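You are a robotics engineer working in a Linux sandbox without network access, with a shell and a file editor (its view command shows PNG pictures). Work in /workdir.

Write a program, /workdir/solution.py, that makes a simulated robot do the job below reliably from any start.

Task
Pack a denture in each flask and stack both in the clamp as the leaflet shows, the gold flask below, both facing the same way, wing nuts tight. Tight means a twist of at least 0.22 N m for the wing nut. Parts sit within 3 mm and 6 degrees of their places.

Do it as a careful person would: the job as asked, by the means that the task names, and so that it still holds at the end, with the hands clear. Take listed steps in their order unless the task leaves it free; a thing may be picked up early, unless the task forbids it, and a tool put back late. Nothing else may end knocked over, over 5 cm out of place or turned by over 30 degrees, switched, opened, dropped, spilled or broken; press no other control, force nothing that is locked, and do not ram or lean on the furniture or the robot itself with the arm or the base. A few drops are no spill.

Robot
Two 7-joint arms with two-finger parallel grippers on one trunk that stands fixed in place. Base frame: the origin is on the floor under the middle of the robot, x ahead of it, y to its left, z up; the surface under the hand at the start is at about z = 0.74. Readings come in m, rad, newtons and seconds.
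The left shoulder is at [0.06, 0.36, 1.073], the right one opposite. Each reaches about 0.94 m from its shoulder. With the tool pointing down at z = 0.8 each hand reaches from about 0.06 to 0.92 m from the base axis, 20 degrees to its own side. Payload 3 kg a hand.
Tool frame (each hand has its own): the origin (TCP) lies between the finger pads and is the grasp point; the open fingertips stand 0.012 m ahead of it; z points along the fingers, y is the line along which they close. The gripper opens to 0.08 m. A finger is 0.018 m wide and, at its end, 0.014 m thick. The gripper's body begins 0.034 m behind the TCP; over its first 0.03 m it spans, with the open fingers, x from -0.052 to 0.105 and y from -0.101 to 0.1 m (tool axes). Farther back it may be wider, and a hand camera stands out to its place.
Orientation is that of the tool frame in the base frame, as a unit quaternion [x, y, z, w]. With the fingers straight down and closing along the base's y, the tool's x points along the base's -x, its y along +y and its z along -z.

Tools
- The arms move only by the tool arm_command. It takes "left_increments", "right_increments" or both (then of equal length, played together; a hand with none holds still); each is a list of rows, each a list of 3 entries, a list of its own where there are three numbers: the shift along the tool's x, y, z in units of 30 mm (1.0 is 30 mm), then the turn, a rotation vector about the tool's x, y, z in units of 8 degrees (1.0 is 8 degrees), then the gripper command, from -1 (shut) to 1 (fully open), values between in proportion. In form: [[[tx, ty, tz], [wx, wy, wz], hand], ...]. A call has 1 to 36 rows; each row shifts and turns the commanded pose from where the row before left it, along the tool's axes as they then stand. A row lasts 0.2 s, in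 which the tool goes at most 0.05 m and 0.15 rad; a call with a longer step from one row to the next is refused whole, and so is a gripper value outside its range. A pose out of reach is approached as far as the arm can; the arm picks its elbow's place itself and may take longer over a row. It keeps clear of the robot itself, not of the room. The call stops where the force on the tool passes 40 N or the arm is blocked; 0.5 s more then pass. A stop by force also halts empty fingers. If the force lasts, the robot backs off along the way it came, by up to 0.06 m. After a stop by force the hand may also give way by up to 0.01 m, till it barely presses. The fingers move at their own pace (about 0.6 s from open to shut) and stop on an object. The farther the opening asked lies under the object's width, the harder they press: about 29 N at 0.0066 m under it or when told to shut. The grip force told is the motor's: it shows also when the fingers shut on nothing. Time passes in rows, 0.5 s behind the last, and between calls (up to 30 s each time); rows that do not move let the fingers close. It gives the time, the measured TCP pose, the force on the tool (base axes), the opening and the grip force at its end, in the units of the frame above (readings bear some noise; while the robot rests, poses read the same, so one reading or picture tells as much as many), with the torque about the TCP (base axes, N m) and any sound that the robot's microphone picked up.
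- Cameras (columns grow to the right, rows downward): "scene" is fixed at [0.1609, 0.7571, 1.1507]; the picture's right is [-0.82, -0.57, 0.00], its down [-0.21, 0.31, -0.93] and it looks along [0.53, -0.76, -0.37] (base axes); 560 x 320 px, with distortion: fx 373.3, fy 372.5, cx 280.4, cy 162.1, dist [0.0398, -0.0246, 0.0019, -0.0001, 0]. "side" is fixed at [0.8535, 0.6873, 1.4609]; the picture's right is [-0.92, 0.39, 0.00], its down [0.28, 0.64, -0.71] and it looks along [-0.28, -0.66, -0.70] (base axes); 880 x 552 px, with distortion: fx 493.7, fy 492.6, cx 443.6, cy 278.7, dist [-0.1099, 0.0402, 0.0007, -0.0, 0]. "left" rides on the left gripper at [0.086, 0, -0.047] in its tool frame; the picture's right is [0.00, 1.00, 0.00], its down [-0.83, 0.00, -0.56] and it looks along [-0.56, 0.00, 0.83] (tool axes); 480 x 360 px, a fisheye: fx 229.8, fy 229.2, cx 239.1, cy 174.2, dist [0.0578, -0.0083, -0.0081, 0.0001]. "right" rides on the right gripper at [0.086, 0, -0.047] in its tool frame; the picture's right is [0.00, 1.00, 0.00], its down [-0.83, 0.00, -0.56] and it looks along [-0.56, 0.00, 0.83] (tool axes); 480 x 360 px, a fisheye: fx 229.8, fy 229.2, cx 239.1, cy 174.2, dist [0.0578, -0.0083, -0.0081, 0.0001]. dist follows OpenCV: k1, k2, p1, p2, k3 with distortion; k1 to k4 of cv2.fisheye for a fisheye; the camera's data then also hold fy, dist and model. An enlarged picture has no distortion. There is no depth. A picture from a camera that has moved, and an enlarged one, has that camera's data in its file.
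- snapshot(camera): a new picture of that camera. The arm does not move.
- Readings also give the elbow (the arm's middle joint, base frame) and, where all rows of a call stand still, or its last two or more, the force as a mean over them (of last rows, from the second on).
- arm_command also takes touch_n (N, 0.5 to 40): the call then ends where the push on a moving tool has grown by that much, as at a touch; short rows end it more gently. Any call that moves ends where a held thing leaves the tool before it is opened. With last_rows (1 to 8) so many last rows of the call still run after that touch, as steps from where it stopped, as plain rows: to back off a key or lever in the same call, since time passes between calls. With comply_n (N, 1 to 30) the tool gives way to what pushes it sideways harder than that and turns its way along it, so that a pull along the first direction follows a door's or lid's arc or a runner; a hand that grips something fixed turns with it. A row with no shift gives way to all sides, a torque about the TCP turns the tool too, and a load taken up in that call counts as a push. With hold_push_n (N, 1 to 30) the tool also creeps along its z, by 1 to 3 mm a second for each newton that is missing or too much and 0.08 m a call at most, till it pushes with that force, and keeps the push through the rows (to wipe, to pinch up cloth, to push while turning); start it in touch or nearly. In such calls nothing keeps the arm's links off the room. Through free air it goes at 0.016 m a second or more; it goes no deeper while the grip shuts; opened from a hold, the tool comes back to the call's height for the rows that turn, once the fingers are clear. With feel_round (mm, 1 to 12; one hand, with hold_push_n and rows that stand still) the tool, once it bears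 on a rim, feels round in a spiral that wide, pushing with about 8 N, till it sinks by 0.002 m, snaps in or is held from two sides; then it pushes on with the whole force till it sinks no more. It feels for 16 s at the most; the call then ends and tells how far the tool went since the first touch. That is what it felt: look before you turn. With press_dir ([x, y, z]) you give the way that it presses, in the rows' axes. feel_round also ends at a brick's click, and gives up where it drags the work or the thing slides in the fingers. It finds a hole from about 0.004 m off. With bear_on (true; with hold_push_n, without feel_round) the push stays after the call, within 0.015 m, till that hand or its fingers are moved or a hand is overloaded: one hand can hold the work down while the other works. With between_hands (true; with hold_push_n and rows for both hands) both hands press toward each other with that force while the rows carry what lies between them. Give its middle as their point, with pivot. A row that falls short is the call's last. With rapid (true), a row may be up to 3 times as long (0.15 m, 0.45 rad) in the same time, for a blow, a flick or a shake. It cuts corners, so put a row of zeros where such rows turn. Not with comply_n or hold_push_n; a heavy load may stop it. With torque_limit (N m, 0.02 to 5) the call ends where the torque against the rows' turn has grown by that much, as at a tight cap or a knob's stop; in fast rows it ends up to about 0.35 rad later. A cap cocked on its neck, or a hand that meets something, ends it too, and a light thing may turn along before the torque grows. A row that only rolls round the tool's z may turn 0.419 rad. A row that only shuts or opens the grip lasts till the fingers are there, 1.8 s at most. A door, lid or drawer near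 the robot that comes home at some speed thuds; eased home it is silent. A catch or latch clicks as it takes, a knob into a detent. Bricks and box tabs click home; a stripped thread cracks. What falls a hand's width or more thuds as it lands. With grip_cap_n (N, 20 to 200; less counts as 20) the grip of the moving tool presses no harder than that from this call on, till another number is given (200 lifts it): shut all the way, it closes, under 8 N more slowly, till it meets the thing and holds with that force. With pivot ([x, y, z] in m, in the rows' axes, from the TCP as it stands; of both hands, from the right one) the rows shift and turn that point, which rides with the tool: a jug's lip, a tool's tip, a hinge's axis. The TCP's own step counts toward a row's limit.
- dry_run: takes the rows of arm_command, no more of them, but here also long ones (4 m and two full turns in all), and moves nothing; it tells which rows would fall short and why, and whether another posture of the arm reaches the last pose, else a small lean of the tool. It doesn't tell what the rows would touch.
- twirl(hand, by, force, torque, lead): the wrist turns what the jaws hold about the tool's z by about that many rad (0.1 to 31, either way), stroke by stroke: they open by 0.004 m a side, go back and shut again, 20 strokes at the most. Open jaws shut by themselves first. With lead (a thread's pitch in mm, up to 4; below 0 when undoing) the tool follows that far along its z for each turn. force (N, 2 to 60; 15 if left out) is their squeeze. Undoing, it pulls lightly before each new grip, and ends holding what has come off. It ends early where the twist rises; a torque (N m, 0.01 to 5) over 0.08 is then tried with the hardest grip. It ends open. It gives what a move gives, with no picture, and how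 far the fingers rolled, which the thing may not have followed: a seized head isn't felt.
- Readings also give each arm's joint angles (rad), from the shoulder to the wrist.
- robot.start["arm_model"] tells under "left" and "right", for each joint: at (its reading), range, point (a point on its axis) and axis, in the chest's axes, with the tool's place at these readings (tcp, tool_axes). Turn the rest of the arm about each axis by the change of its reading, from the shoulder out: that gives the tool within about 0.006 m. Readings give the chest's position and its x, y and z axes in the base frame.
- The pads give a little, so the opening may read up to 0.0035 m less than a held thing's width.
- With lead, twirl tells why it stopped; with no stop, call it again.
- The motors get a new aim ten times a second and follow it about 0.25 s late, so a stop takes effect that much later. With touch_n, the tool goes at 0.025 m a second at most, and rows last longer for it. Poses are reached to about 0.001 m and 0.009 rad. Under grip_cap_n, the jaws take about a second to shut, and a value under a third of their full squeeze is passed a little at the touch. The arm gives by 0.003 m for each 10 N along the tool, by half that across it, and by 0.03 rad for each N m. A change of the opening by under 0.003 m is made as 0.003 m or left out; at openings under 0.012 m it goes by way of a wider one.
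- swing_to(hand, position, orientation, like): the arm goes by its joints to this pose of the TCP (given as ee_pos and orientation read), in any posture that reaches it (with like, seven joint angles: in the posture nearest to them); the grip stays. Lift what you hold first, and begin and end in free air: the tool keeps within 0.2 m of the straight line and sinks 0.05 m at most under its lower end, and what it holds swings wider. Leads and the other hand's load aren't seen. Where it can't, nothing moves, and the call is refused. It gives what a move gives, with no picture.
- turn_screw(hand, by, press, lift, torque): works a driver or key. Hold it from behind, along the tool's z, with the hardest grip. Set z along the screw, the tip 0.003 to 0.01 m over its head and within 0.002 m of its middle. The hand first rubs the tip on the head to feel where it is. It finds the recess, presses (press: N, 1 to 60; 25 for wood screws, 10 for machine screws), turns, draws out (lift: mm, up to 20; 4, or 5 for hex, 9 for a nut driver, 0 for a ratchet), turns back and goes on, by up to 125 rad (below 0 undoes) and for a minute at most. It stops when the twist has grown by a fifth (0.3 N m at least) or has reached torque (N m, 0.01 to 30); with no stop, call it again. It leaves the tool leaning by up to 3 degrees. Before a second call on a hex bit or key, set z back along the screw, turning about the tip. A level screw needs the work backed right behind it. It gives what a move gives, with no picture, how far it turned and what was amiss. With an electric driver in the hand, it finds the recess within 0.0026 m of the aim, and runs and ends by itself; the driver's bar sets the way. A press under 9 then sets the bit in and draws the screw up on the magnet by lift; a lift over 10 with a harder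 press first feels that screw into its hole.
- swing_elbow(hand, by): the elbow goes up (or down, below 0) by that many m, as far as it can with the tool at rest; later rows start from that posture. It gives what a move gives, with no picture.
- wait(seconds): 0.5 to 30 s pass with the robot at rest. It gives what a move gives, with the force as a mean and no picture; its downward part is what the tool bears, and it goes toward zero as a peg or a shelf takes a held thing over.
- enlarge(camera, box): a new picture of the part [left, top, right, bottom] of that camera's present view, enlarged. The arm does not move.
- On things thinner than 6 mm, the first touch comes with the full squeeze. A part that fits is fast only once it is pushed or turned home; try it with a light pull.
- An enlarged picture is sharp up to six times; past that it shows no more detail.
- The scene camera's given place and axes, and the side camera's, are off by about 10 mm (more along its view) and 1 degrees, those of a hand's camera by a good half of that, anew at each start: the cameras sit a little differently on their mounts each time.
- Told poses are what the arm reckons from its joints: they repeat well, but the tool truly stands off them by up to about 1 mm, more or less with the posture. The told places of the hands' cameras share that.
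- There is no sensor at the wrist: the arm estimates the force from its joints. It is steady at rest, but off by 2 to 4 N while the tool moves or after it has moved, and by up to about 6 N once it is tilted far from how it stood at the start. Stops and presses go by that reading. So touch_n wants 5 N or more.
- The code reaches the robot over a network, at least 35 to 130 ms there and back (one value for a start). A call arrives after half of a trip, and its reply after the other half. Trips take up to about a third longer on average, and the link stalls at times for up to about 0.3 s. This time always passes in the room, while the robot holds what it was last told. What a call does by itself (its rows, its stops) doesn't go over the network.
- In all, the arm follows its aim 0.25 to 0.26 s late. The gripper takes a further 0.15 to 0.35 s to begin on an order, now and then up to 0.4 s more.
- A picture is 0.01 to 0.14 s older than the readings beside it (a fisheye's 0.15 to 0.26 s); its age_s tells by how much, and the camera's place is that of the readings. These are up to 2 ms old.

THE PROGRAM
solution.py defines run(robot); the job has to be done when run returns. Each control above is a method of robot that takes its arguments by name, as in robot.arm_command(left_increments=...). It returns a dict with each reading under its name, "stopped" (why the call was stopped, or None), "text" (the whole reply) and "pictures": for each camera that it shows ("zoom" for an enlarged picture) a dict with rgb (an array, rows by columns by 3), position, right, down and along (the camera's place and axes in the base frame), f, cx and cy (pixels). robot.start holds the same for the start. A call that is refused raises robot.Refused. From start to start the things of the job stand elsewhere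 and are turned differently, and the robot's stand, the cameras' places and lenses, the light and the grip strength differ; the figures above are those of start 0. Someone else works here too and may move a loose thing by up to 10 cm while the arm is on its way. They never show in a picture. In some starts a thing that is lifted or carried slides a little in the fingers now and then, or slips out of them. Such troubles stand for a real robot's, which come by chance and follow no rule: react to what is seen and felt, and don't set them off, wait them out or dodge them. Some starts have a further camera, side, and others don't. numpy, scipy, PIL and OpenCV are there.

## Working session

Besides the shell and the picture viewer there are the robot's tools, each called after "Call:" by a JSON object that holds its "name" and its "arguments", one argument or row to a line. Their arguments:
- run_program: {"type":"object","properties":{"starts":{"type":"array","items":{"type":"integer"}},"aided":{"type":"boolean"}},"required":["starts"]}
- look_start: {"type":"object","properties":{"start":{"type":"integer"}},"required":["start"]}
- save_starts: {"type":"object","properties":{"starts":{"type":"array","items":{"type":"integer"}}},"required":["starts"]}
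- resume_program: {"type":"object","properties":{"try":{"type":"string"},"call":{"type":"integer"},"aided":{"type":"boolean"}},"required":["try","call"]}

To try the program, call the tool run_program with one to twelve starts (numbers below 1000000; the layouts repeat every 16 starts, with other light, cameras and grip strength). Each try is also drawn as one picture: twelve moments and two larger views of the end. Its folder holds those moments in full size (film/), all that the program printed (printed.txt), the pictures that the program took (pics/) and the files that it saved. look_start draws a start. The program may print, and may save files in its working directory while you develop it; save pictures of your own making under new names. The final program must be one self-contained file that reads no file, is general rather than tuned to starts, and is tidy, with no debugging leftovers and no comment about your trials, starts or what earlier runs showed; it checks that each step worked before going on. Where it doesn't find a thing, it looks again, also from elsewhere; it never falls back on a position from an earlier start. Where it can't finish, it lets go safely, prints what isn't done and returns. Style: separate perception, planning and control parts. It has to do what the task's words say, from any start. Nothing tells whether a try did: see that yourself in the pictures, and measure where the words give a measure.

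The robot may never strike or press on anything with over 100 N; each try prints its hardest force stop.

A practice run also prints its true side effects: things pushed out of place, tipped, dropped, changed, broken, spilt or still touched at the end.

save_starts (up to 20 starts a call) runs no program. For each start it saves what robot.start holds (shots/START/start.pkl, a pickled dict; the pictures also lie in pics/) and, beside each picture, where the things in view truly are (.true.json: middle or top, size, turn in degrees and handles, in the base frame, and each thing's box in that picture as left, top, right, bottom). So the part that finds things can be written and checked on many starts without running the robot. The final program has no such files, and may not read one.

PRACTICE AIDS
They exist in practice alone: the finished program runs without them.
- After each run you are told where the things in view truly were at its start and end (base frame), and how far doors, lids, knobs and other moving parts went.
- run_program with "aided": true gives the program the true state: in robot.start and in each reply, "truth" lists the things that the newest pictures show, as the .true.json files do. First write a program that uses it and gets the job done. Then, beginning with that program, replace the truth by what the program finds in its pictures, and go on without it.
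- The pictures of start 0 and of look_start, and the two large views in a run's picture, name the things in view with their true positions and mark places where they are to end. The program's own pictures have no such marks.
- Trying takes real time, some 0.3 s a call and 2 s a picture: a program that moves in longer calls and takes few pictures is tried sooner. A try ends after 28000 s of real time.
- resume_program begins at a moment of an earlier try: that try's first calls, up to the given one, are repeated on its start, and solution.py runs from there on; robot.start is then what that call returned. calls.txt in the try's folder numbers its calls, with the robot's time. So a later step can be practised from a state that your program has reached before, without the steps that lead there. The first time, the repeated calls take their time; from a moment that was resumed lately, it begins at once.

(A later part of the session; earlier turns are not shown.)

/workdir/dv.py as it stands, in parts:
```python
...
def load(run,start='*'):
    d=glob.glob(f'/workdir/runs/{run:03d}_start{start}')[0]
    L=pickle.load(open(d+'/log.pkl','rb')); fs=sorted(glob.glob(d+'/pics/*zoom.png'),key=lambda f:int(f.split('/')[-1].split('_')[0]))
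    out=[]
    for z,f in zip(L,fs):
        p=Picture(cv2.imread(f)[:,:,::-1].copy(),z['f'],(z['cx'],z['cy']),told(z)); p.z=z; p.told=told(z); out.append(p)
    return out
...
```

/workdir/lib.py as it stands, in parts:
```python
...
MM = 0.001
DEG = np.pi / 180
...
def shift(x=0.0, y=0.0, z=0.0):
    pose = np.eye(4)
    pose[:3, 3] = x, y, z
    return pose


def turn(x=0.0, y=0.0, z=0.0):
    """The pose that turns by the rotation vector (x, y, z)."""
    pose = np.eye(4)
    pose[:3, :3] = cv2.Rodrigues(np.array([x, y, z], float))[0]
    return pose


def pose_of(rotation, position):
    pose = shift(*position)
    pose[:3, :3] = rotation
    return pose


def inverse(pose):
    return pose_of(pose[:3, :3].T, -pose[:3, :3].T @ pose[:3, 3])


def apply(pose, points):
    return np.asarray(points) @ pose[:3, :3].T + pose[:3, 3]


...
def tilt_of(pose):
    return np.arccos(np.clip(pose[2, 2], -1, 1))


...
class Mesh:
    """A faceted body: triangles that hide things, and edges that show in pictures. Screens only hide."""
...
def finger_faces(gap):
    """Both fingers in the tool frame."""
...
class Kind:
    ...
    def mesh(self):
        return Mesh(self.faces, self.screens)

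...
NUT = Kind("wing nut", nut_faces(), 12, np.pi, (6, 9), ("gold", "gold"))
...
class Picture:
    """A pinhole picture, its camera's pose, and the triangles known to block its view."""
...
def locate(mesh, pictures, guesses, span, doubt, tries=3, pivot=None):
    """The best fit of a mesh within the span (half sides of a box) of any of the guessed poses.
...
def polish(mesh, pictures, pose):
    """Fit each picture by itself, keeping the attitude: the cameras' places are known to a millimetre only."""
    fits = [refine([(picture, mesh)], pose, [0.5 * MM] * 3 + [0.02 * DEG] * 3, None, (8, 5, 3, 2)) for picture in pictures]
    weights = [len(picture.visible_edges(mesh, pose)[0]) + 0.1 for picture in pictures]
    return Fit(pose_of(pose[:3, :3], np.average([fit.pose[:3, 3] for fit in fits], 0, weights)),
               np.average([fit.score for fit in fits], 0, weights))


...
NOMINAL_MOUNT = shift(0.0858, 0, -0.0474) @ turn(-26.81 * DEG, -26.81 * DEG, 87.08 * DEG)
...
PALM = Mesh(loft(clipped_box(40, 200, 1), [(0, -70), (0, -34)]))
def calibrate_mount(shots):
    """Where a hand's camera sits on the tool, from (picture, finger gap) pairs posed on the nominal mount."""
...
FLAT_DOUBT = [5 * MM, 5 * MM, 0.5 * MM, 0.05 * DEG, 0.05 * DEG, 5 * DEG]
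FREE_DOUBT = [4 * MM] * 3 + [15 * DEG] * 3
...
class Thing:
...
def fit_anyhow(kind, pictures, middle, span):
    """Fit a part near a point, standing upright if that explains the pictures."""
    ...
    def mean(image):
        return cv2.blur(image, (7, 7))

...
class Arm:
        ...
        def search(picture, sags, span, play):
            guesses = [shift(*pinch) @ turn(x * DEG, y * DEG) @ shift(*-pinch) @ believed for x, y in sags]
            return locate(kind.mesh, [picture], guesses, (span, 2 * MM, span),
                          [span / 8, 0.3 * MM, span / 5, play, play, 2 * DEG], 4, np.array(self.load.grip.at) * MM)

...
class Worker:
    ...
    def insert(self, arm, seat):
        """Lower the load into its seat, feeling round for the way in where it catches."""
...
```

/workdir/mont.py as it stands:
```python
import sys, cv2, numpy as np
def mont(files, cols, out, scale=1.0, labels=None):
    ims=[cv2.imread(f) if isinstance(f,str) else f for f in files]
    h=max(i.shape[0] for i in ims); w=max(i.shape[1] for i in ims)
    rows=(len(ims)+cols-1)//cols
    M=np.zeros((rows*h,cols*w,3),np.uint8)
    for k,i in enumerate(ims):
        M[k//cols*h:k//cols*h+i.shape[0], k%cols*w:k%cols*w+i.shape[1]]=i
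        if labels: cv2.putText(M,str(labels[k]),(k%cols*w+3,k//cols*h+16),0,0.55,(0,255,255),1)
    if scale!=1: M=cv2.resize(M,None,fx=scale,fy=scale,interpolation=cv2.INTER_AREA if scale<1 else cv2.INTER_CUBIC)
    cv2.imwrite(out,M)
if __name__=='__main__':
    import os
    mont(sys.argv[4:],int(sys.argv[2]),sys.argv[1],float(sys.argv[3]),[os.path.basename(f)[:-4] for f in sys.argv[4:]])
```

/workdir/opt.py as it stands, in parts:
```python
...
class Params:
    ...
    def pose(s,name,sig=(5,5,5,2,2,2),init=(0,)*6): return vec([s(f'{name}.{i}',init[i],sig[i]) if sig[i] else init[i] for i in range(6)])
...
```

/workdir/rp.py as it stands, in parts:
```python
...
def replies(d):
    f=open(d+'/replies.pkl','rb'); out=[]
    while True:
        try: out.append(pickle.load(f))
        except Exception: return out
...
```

View /workdir/tmp/m.png

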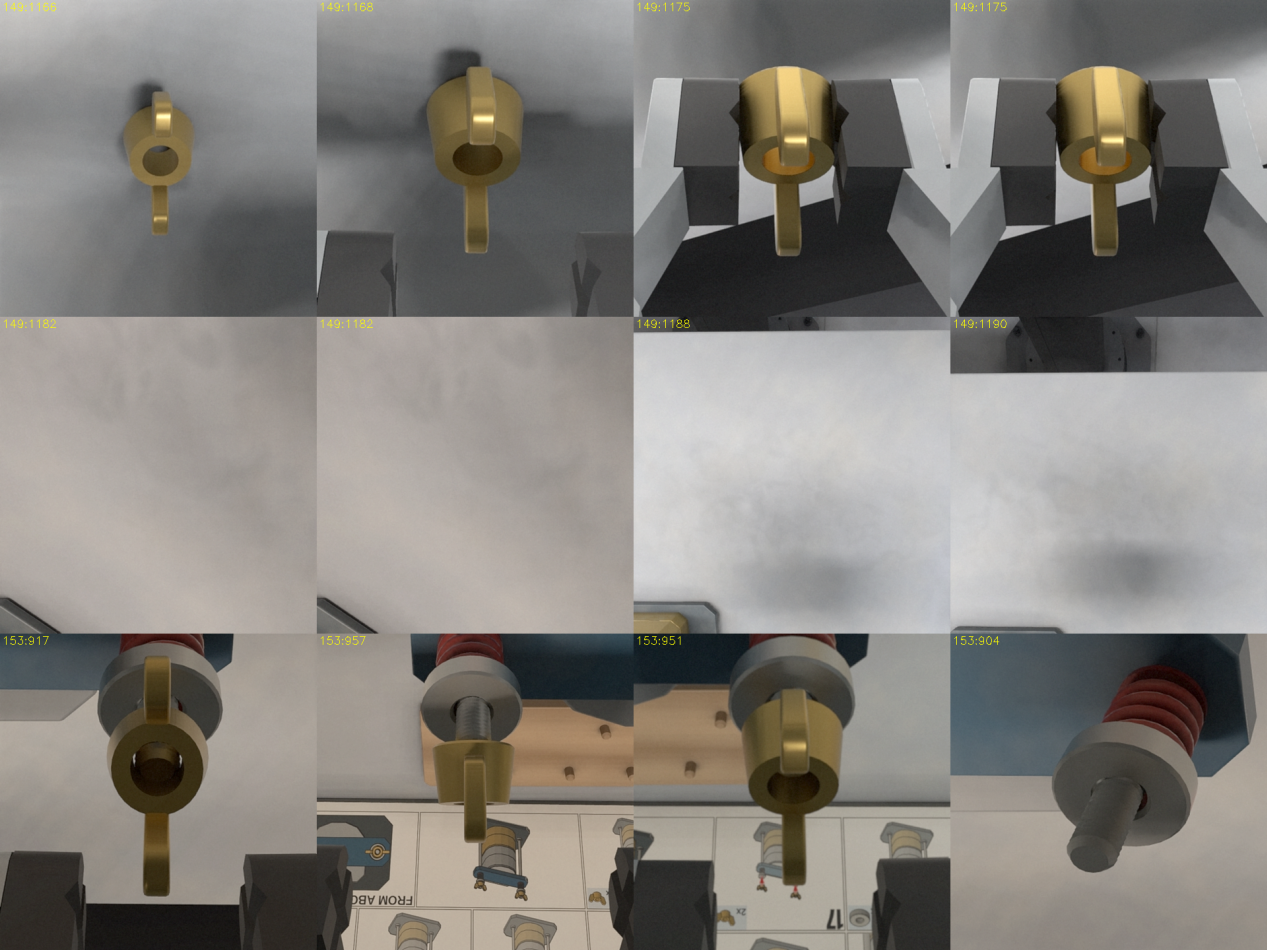

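```bash
cd /workdir && cat > tmp/nutins.py <<'E'
import glob,re,numpy as np
for d in sorted(glob.glob('/workdir/runs/0[34][0-9]_start*')):
    try: L=open(d+'/log.txt').read().split('\n')
    except FileNotFoundError: continue
    k=-1; cur=[]
    def flush():
        if any('FEEL' in c for c in cur):
            out=[]
            for c in cur:
                if ' lower ' in c: out.append('L'+c.split('lower ')[1].replace(' ',',',0)[:26])
                elif 'FEEL' in c: out.append('FEEL<'+' '.join(re.findall(r'(?:sank|went|sink|held|gave|slid|snap)[^,;\']{0,50}',c))[:70]+'>')
                elif '=> look_bac' in c: out.append('LB '+c.split('look_bac ')[1][:60])
                elif 'MISHAP' in c: out.append(c.strip())
                elif '=> check_lo' in c: out=['CL '+c.split('check_lo ')[1]]
            print(d[-12:],' | '.join(out)[:330])
    for l in L:
        if l.startswith('STEP'):
            if k in(17,18): flush()
            k=int(l.split()[1]); cur=[]
        cur.append(l)
E
python tmp/nutins.py
```

```text
/031_start50 CL 0.57 0.82* [-2.3 -0.0 14.3|1.6 3.8 -0.2] | L6.6 F[ 1.   0.8 -3.3] | FEEL<went since the first touch: [-0.0022 sank and bears again held from tw> | L-0.5 F[-0.6  1.8  3. ] | LB 0.78* 0.77 0.79 [555.2 4.8 938.0|0.0 0.0 180.0]
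/031_start51 CL 0.72* 0.72 [-2.4 0.1 12.9|1.0 -0.4 -0.7] | L7.1 F[ 1.2  0.9 -1.1] | FEEL<went since the first touch: [0.0026 sank and bears again held from two> | L-0.4 F[-1.1 -0.5  3.6] | LB 0.79* 0.79 0.79 [574.1 88.3 938.1|0.0 0.0 0.0]
/031_start54 CL 0.70 0.77* [-1.6 0.1 12.3|1.2 -0.6 -178.9] | L5.2 F[ 1.1 -0.5  0.2] | FEEL<went since the first touch: [-0.0001 sank and bears again held from tw> | L-0.6 F[ 0.2 -0.6  2.6] | LB 0.82* 0.82 0.83 [588.4 13.4 938.6|0.0 0.0 0.0]
/031_start56 CL 0.79* 0.78 [-1.1 0.2 12.6|0.0 -0.2 -179.2] | L5.5 F[ 0.3 -1.7  2.3] | FEEL<went since the first touch: [-0.001 sank and bears again held from two> | L-0.6 F[0.9 0.2 4. ] | LB 0.80* 0.75 0.78 [514.1 -2.9 937.9|0.0 0.0 0.0]
/031_start60 CL 0.73 0.78* [-2.1 0.0 13.0|1.0 -0.7 -179.4] | L6.7 F[-2.4  0.3  2.2] | FEEL<went since the first touch: [-0.0026 sank and bears again held from tw> | L-0.6 F[-1.8  0.4  5.3] | LB 0.78* 0.75 0.81 [606.8 136.9 937.7|0.0 0.0 0.0]
/031_start61 CL 0.59* 0.63 [-1.7 0.3 13.2|0.2 -0.2 -1.2] | L6.9 F[ 0.8  0.6 -0.8] | FEEL<went since the first touch: [0.0023 sank and bears again held from two> | L-0.2 F[-0.5 -0.5  4.9] | LB 0.76* 0.78 0.80 [655.2 84.4 938.0|0.0 0.0 0.0]
/031_start62 CL 0.73* 0.75 [-1.7 0.1 12.2|0.1 0.1 179.8] | L5.6 F[ 1.2  0.4 -1.9] | FEEL<went since the first touch: [-0.0026 sank and bears again held from tw> | L1.4 F[-1.1  1.6  7.6] | LB 0.68 0.81* 0.84 [508.3 102.2 939.1|-0.0 0.0 1.1]
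/031_start62 CL 0.63 0.70* [-1.8 0.2 12.6|1.4 -0.5 179.4] | L7.0 F[ 0.9  1.  -1.2] | FEEL<went since the first touch: [0.0019 sank and bears again held from two> | L-0.2 F[1.7 0.  0.5] | LB 0.79* 0.79 0.81 [632.6 108.9 938.8|0.0 0.0 180.0]
/035_start70 CL 0.69* 0.73 [-0.1 0.1 12.1|0.1 -0.1 179.8] | L6.3 F[ 0.4 -1.  -1.7] | FEEL<went since the first touch: [-0.0028 sank and bears again held from tw> | L0.3 F[ 0.2 -0.4  3. ] | LB 0.30 0.77* 0.80 [587.1 12.9 938.7|-0.0 0.0 179.5]
/035_start78 CL 0.75* 0.76 [-0.5 0.2 12.1|-0.8 -0.5 -179.9] | L5.0 F[1.9 0.5 0.9] | FEEL<went since the first touch: [-0.0005 sank and bears again held from tw> | L-0.8 F[0.4 1.5 3.8] | LB 0.77* 0.79 0.81 [507.5 102.1 938.3|0.0 0.0 0.0]
/035_start93 CL 0.61 0.72* [-2.4 0.1 13.4|1.3 -0.1 -0.4] | L6.6 F[-0.1  0.2  1.2] | FEEL<went since the first touch: [-0.0012 sank and bears again held from tw> | L0.1 F[ 1.9 -0.2  6.6] | LB 0.79* 0.74 0.74 [648.7 -40.0 938.0|0.0 0.0 180.0]
/035_start95 CL 0.72* 0.73 [-1.2 -0.0 12.5|1.2 0.4 -0.7] | L7.3 F[-1.   0.7  0.4] | FEEL<went since the first touch: [0.0025 sank and bears again held from two> | L-0.1 F[-0.8  1.4  1.8] | LB 0.43 0.74* 0.72 [666.7 81.6 938.8|0.0 -0.0 0.3]
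/037_start80 CL 0.72* 0.76 [-0.0 0.2 14.1|0.1 0.1 -0.4] | L5.4 F[-1.9 -2.8  1.4] | FEEL<went since the first touch: [-0.0013 sank and bears again held from tw> | L-0.7 F[ 0.4 -0.3  2.9] | LB 0.75* 0.77 0.77 [578.7 -5.4 937.2|0.0 0.0 180.0]
/037_start80 CL 0.64 0.71* [-1.0 0.3 14.9|0.8 0.2 -1.0] | L6.2 F[-1.3  1.3  0.3] | FEEL<went since the first touch: [0.0021 sank and bears again held from two> | L-1.1 F[ 0.1 -1.1  2.2] | LB 0.72* 0.76 0.76 [592.8 118.4 937.7|0.0 0.0 0.0]
/037_start89 CL 0.74* 0.77 [-1.6 0.0 13.0|-0.3 0.3 -179.7] | L4.0 F[ 0.3 -0.9  0.1] | FEEL<went since the first touch: [-0.0004 sank and bears again held from tw> | L-1.7 F[ 0.3 -0.1  0.8] | LB 0.74* 0.78 0.75 [593.1 15.0 937.6|0.0 0.0 0.0]
/037_start91 CL 0.79* 0.81 [-0.8 0.3 11.8|0.3 0.3 -1.8] | L0.5 F[2.2 1.6 0.6]
041_start112 CL 0.80* 0.81 [-0.3 0.2 12.8|-0.2 -0.0 179.1] | L5.0 F[-0.2  2.3  1.8] | FEEL<went since the first touch: [-0.0009 sank and bears again held from tw> | L-0.4 F[-0.2  2.4  7.5] | LB 0.74* 0.79 0.81 [593.1 118.3 938.0|0.0 0.0 0.0]
041_start113 CL 0.66 0.74* [-1.1 0.2 12.9|1.2 0.5 1.1] | L6.5 F[-1.   0.9 -2.4] | FEEL<went since the first touch: [0.0007 sank and bears again held from two> | L-0.3 F[-2.9  0.4  2.8] | LB 0.75* 0.76 0.79 [590.6 -54.3 938.6|0.0 0.0 0.0]
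041_start113 CL 0.74* 0.71 [0.1 0.1 11.6|-0.0 0.0 0.6] | L6.7 F[-5.7 -1.7 -0.9] | FEEL<went since the first touch: [-0.0005 sank and bears again held from tw> | L0.8 F[-3.1  1.6  4.8] | LB 0.81* 0.74 0.75 [608.1 68.5 937.8|0.0 0.0 0.0]
041_start119 CL 0.70* 0.70 [0.4 0.2 11.8|-0.0 -1.1 179.8] | L3.6 F[-0.3 -1.8  1.8] | FEEL<went since the first touch: [-0.0015 sank and bears again held from tw> | L2.5 F[-1.9  1.7 10. ] | LB 0.22 0.30* 0.30 [600.9 -48.2 934.8|-0.0 -0.0 -1.6] | #827 MISHAP the wing nut doesn't show in its seat
```

```bash
cd /workdir && cat > tmp/nutx.py <<'E'
import glob,re,sys,numpy as np
sys.path.insert(0,'/workdir')
from rp import replies
from scipy.spatial.transform import Rotation as Ro
rows=[]
for d in sorted(glob.glob('/workdir/runs/0[34][0-9]_start*')):
    try: L=open(d+'/log.txt').read().split('\n')
    except FileNotFoundError: continue
    k=-1; ev=[]; cl=None; first=None; pk=None
    for l in L:
        if l.startswith('STEP'): k=int(l.split()[1]); cl=None; lows=[]; cls=[]
        if k not in (17,18): continue
        if l.startswith('  pick'): cls=[]; lows=[]; pk=l
        if '=> check_lo' in l:
            v=[float(x) for x in re.findall(r'-?\d+\.\d+',l.split('[')[1])]; n=int(l.split()[0][1:])
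            if not cls or cls[-1][0]!=n: cls.append((n,v))
        if ' lower ' in l: lows.append((int(l.split()[0][1:]),float(l.split()[2])))
        if '=> look_bac' in l and len(cls)>=2 and lows: ev.append((cls[0][1],cls[-1][1],lows,pk)); lows=[]
    R=None
    for c0,c1,lows,pk in ev:
        dx=dy=0
        if len(lows)>1:
            R=R or {n:r for n,_,_,r in replies(d)}
            s='left' if ' left ' in pk else 'right'
            a,b=R[lows[0][0]-1],R[lows[-1][0]]
            dx,dy,_=Ro.from_quat(a[s+'_orientation']).inv().apply(np.array(b[s+'_ee_pos'])-a[s+'_ee_pos'])*1000
        rows.append((c0[0],c0[2],c1[0],c1[2],lows[0][1],lows[-1][1],dx,dy,len(lows)>1,'16.5' in pk.split('cost')[1]))
A=np.array(rows,float); np.set_printoptions(precision=1,suppress=True,linewidth=150)
print(len(A)); print('caught: x0 z0 x1 z1 L0 L1 dx dy'); print(A[A[:,8]>0][:,:8])
G=A[A[:,8]==0]; print('free mean',G.mean(0),'sd',G.std(0)); print('free x1 hist',np.histogram(G[:,2],[-4,-2,-1.5,-1,-.5,0,.5,1,3])[0]); print('L0',np.sort(G[:,4])[[0,5,len(G)//2,-6,-3,-2,-1]])
E
python tmp/nutx.py
```

```text
Traceback (most recent call last):
  File "/workdir/tmp/nutx.py", line 23, in <module>
    R=R or {n:r for n,_,_,r in replies(d)}
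                               ~~~~~~~^^^
  File "/workdir/rp.py", line 5, in replies
    f=open(d+'/replies.pkl','rb'); out=[]
FileNotFoundError: [Errno 2] No such file or directory: '/workdir/runs/031_start50/replies.pkl'
```

```bash
cd /workdir && python - <<'E'
s=open('tmp/nutx.py').read()
a=s.index("            R=R or"); b=s.index("        rows.append")
s=s[:a]+"""            f=next(l for l in L if 'FEEL' in l and lows[0][0]<int(l.split()[0][1:])<lows[-1][0]); w=[float(x) for x in re.search(r'first touch: \\[([^\\]]*)\\]',f)[1].split(',')]
            o=next(l for l in L if ' open_to ' in l and int(l.split()[0][1:])>lows[-1][0]); yaw=np.radians(float(o.split()[-1][:-1]))
            X=np.array([-np.cos(yaw),np.sin(yaw)]); Y=np.array([np.sin(yaw),np.cos(yaw)]); dx,dy=X@w[:2]*1000,Y@w[:2]*1000
"""+s[b:]
open('tmp/nutx.py','w').write(s)
E
python tmp/nutx.py; grep -h FEEL runs/041_start119/log.txt | cut -c1-700
```

```text
94
caught: x0 z0 x1 z1 L0 L1 dx dy
[[-1.3 12.5 -2.3 14.3  6.6 -0.5 -2.2 -0.4]
 [-2.  12.7 -2.4 12.9  7.1 -0.4 -2.6 -0.7]
 [-0.2 11.6 -1.6 12.3  5.2 -0.6 -0.1 -0.1]
 [-0.4 12.2 -1.1 12.6  5.5 -0.6 -1.  -0.1]
 [-0.7 12.4 -2.1 13.   6.7 -0.6 -2.6 -0.3]
 [-1.6 13.2 -1.7 13.2  6.9 -0.2 -2.3 -0.1]
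 [-0.7 11.9 -1.7 12.2  5.6  1.4 -2.6  0.2]
 [-1.1 12.4 -1.8 12.6  7.  -0.2 -1.9  0.4]
 [-0.1 12.1 -0.1 12.1  6.3  0.3  2.8 -0.5]
 [ 1.1 11.3 -0.5 12.1  5.  -0.8 -0.5 -0.2]
 [ 0.  12.5 -2.4 13.4  6.6  0.1 -1.2  0.6]
 [-1.  12.3 -1.2 12.5  7.3 -0.1 -2.5  1.9]
 [ 0.  14.1 -0.  14.1  5.4 -0.7 -1.3  0.1]
 [-0.2 13.4 -1.  14.9  6.2 -1.1 -2.1  0.2]
 [-1.2 12.7 -1.6 13.   4.  -1.7 -0.4 -0.3]
 [ 0.2 12.2 -0.8 12.7  3.   1.2 -1.6  0.3]
 [-0.3 12.7 -0.3 12.8  5.  -0.4 -0.9 -0.2]
 [-0.4 12.5 -1.1 12.9  6.5 -0.3 -0.7  0.2]
 [ 0.1 11.5  0.1 11.6  6.7  0.8  0.5 -0.4]
 [ 0.5 11.7  0.4 11.8  3.6  2.5 -1.5  0.2]]
free mean [-0.3 12.6 -0.6 13.2  0.3  0.3  0.   0.   0.   0. ] sd [0.8 1.  0.9 1.5 0.6 0.6 0.  0.  0.  0. ]
free x1 hist [ 3 14 10  6 20 11 10  0]
L0 [-0.8 -0.4  0.3  0.9  1.8  2.   2.5]
  #820 FEEL ["left joints allow a turn about the tool's z of: [1.222, -5.061]", 'the left tool went since the first touch: [-0.0015, -0.0002, -0.0014]', 'stopped in row 2 (left hand): it sank and bears again, or is held from two sides; the commanded pose is now the measured one']
```

```bash
cd /workdir && cat > cr.py <<'E'
"""pictures of clean runs"""
from lib import *
import json,glob,os,functools
def nums(run,st): return sorted(int(os.path.basename(f).split('_')[0]) for f in glob.glob(f'/workdir/runs/{run}_start{st}/pics/*_zoom.png'))
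def raw(run,st,n):
    f=f'/workdir/runs/{run}_start{st}/pics/{n:03d}_zoom'; c=json.load(open(f+'.json')); return cv2.imread(f+'.png')[:,:,::-1].copy(),c
@functools.cache
def mount(run,st,k):
    shots=[]
    for n,g in zip(nums(run,st)[4*k:4*k+4],(.02,.02,.0798,.0798)):
        im,c=raw(run,st,n); shots.append((Picture(im,c['f'],(c['cx'],c['cy']),NOMINAL_MOUNT),g))
    f=calibrate_mount(shots); print('mount',round(f.score,2)); return f.pose
def pic(run,st,n,k,gap=.023):
    im,c=raw(run,st,n); ax=Rotation.from_matrix(np.stack([c['right'],c['down'],c['along']],1)).as_matrix()
    tool=pose_of(ax,c['position'])@inverse(NOMINAL_MOUNT)
    hand=np.concatenate([PALM.triangles,Mesh(finger_faces(gap-1.5*MM)).triangles*(1.05,1.03,1.1)])
    return Picture(im,c['f'],(c['cx'],c['cy']),tool@mount(run,st,k),apply(tool,hand)),tool
E
cat > t20.py <<'E'
from cr import *
for ns,k,xy in (((917,919),0,(.594,.015)),((951,953),1,(.595,.14)),((917,919),1,(.594,.015)),((951,953),0,(.595,.14))):
    P,T=zip(*(pic('047',153,n,k) for n in ns)); print(ns,k,T[0][:3,3].round(4),T[0][:3,0].round(2))
    seat=shift(*T[0][:2,3],.9384)@turn(z=np.arctan2(T[0][1,0],T[0][0,0]))
    fits=[locate(NUT.mesh,P,[seat],[4*MM]*3,d) for d in (FLAT_DOUBT,FREE_DOUBT)]
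    F=[polish(NUT.mesh,P,p) for p in [seat]+[f.pose for f in fits]]
    print('  LB',[(round(f.score,2),round(tilt_of(f.pose)/DEG)) for f in F])
    f=fit_anyhow(NUT,P,apply(seat,NUT.mesh.middle),[5*MM]*3); print('  any',round(f.score,2),round(tilt_of(f.pose)/DEG),f.pose[:3,3].round(4))
E
OMP_NUM_THREADS=1 python t20.py; for r in 031 035 037 041 046; do for d in runs/${r}_start*; do [ -f $d/log.txt ] && awk '/^STEP/{k=$2} k>=17 && /=> look_bac/{for(i=4;i<=6;i++) if($i~/\*/) print substr($i,1,4)}' $d/log.txt; done; done | sort -n | head -12 | tr '\n' ' '; python - <<'E'
import glob,os
calls=[l.split() for l in open('/workdir/runs/047_start156/calls.txt')]
pics=sorted(int(os.path.basename(f).split('_')[0]) for f in glob.glob('/workdir/runs/047_start156/pics/*_zoom.png'))
print(pics[-75:-25])
E
```

```text
mount 0.86
(917, 919) 0 [0.5957 0.0162 0.9783] [ 1.   -0.02  0.02]
  LB [(np.float64(0.23), 0), (np.float64(0.34), 0), (np.float64(0.34), 4)]
  any 0.85 35 [0.5951 0.0173 0.9416]
mount 0.84
(951, 953) 1 [0.5966 0.1397 0.9781] [-1.    0.   -0.01]
  LB [(np.float64(0.78), 0), (np.float64(0.79), 0), (np.float64(0.82), 1)]
  any 0.79 0 [0.5972 0.1401 0.9367]
(917, 919) 1 [0.5957 0.0162 0.9783] [ 1.   -0.02  0.02]
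  LB [(np.float64(0.37), 0), (np.float64(0.29), 0), (np.float64(0.31), 5)]
  any 0.74 35 [0.5866 0.0146 0.9355]
(951, 953) 0 [0.5966 0.1397 0.9781] [-1.    0.   -0.01]
  LB [(np.float64(0.06), 0), (np.float64(0.73), 0), (np.float64(0.81), 1)]
  any 0.73 0 [0.589  0.1376 0.9417]
0.30 0.38 0.59 0.68 0.71 0.72 0.73 0.74 0.74 0.74 0.74 0.74 [782, 784, 787, 789, 795, 799, 801, 804, 810, 812, 816, 818, 822, 824, 832, 840, 843, 847, 849, 855, 859, 861, 863, 872, 874, 877, 879, 883, 885, 891, 900, 902, 904, 906, 910, 912, 920, 925, 927, 929, 938, 940, 943, 949, 955, 964, 972, 977, 983, 989]
```

```bash
cd /workdir; ls; wc -l src/*.py solution.py; cat ed.py; cat mk.py; diff lib.py solution.py && echo same; diff tmp/lib_047.py solution.py && echo same047
```

```text
ba.py
build.sh
cal2.py
cal3.py
cal4.py
calall.py
cr.py
ctx.py
dev
ds.py
dsv.py
dv.py
e10.py
e11.py
e12.py
e13.py
e14.py
e15.py
e16.py
e17.py
e17b.py
e17c.py
e17d.py
e17e.py
e18.py
e18b.py
e18c.py
e18d.py
e19.py
e4.py
e5.py
e6.py
e7.py
e8.py
e9.py
ed.py
fit2.py
fitfinger.py
fitparts.py
fitsmall.py
fitunder.py
gauge.py
jt.py
lg.sh
lib.py
lib025.py
mk.py
mont.py
ms.sh
opt.py
pics
post.py
pv.py
pz.py
rec.py
rp.py
runs
shots
slips.py
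solution.py
src
start0
t1.py
t10.py
t11.py
t12.py
t13.py
t14.py
t15.py
t15b.py
t16.py
t17.py
t18.py
t19.py
t2.py
t20.py
t21.py
t22.py
t23.py
t24.py
t25.py
t26.py
t27.py
t28.py
t29.py
t3.py
t30.py
t31.py
t32.py
t4.py
t5.py
t6.py
t7.py
t8.py
t9.py
tmp
    98 src/00_head.py
    88 src/10_mesh.py
   134 src/15_shapes.py
   264 src/20_vision.py
    27 src/22_camera.py
   265 src/24_survey.py
    36 src/26_stereo.py
   142 src/28_scene.py
   565 src/30_plan.py
   273 src/40_arm.py
   508 src/50_job.py
  2400 solution.py
  4800 total
def sub(f,a,b,n=1):
    f='/workdir/src/'+f; s=open(f).read(); assert s.count(a)>=1,(f,a[:60]); assert n==0 or s.count(a)==n,(f,a[:60],s.count(a)); open(f,'w').write(s.replace(a,b))
def span(f,a,b,new):
    f='/workdir/src/'+f; s=open(f).read(); i=s.index(a); j=s.index(b,i+1) if b else len(s); open(f,'w').write(s[:i]+new+s[j:])
"""mk.py [stop=K] [state=runs/X/state_..pkl] [extra=dev/foo.py]: dev build of solution.py"""
import sys,glob,base64,zlib
a=dict(x.split('=') for x in sys.argv[1:])
lib=''.join(open(f).read() for f in sorted(glob.glob('/workdir/src/*.py'))); open('/workdir/lib.py','w').write(lib)
s=lib+open('/workdir/dev/wrap.py').read(); st=None; call=0
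if 'state' in a:
    f=sorted(glob.glob(a['state']))[0]; st=base64.b64encode(zlib.compress(open(f,'rb').read())); call=int(f[:-4].split('_')[-1]); print(f,'call',call)
s+=f"_STOP={a.get('stop',99)}\n_CALL={call}\n_STATE={st}\n"+(open(a['extra']).read() if 'extra' in a else '')
open('/workdir/solution.py','w').write(s); compile(s,'s','exec')
same
same047
```

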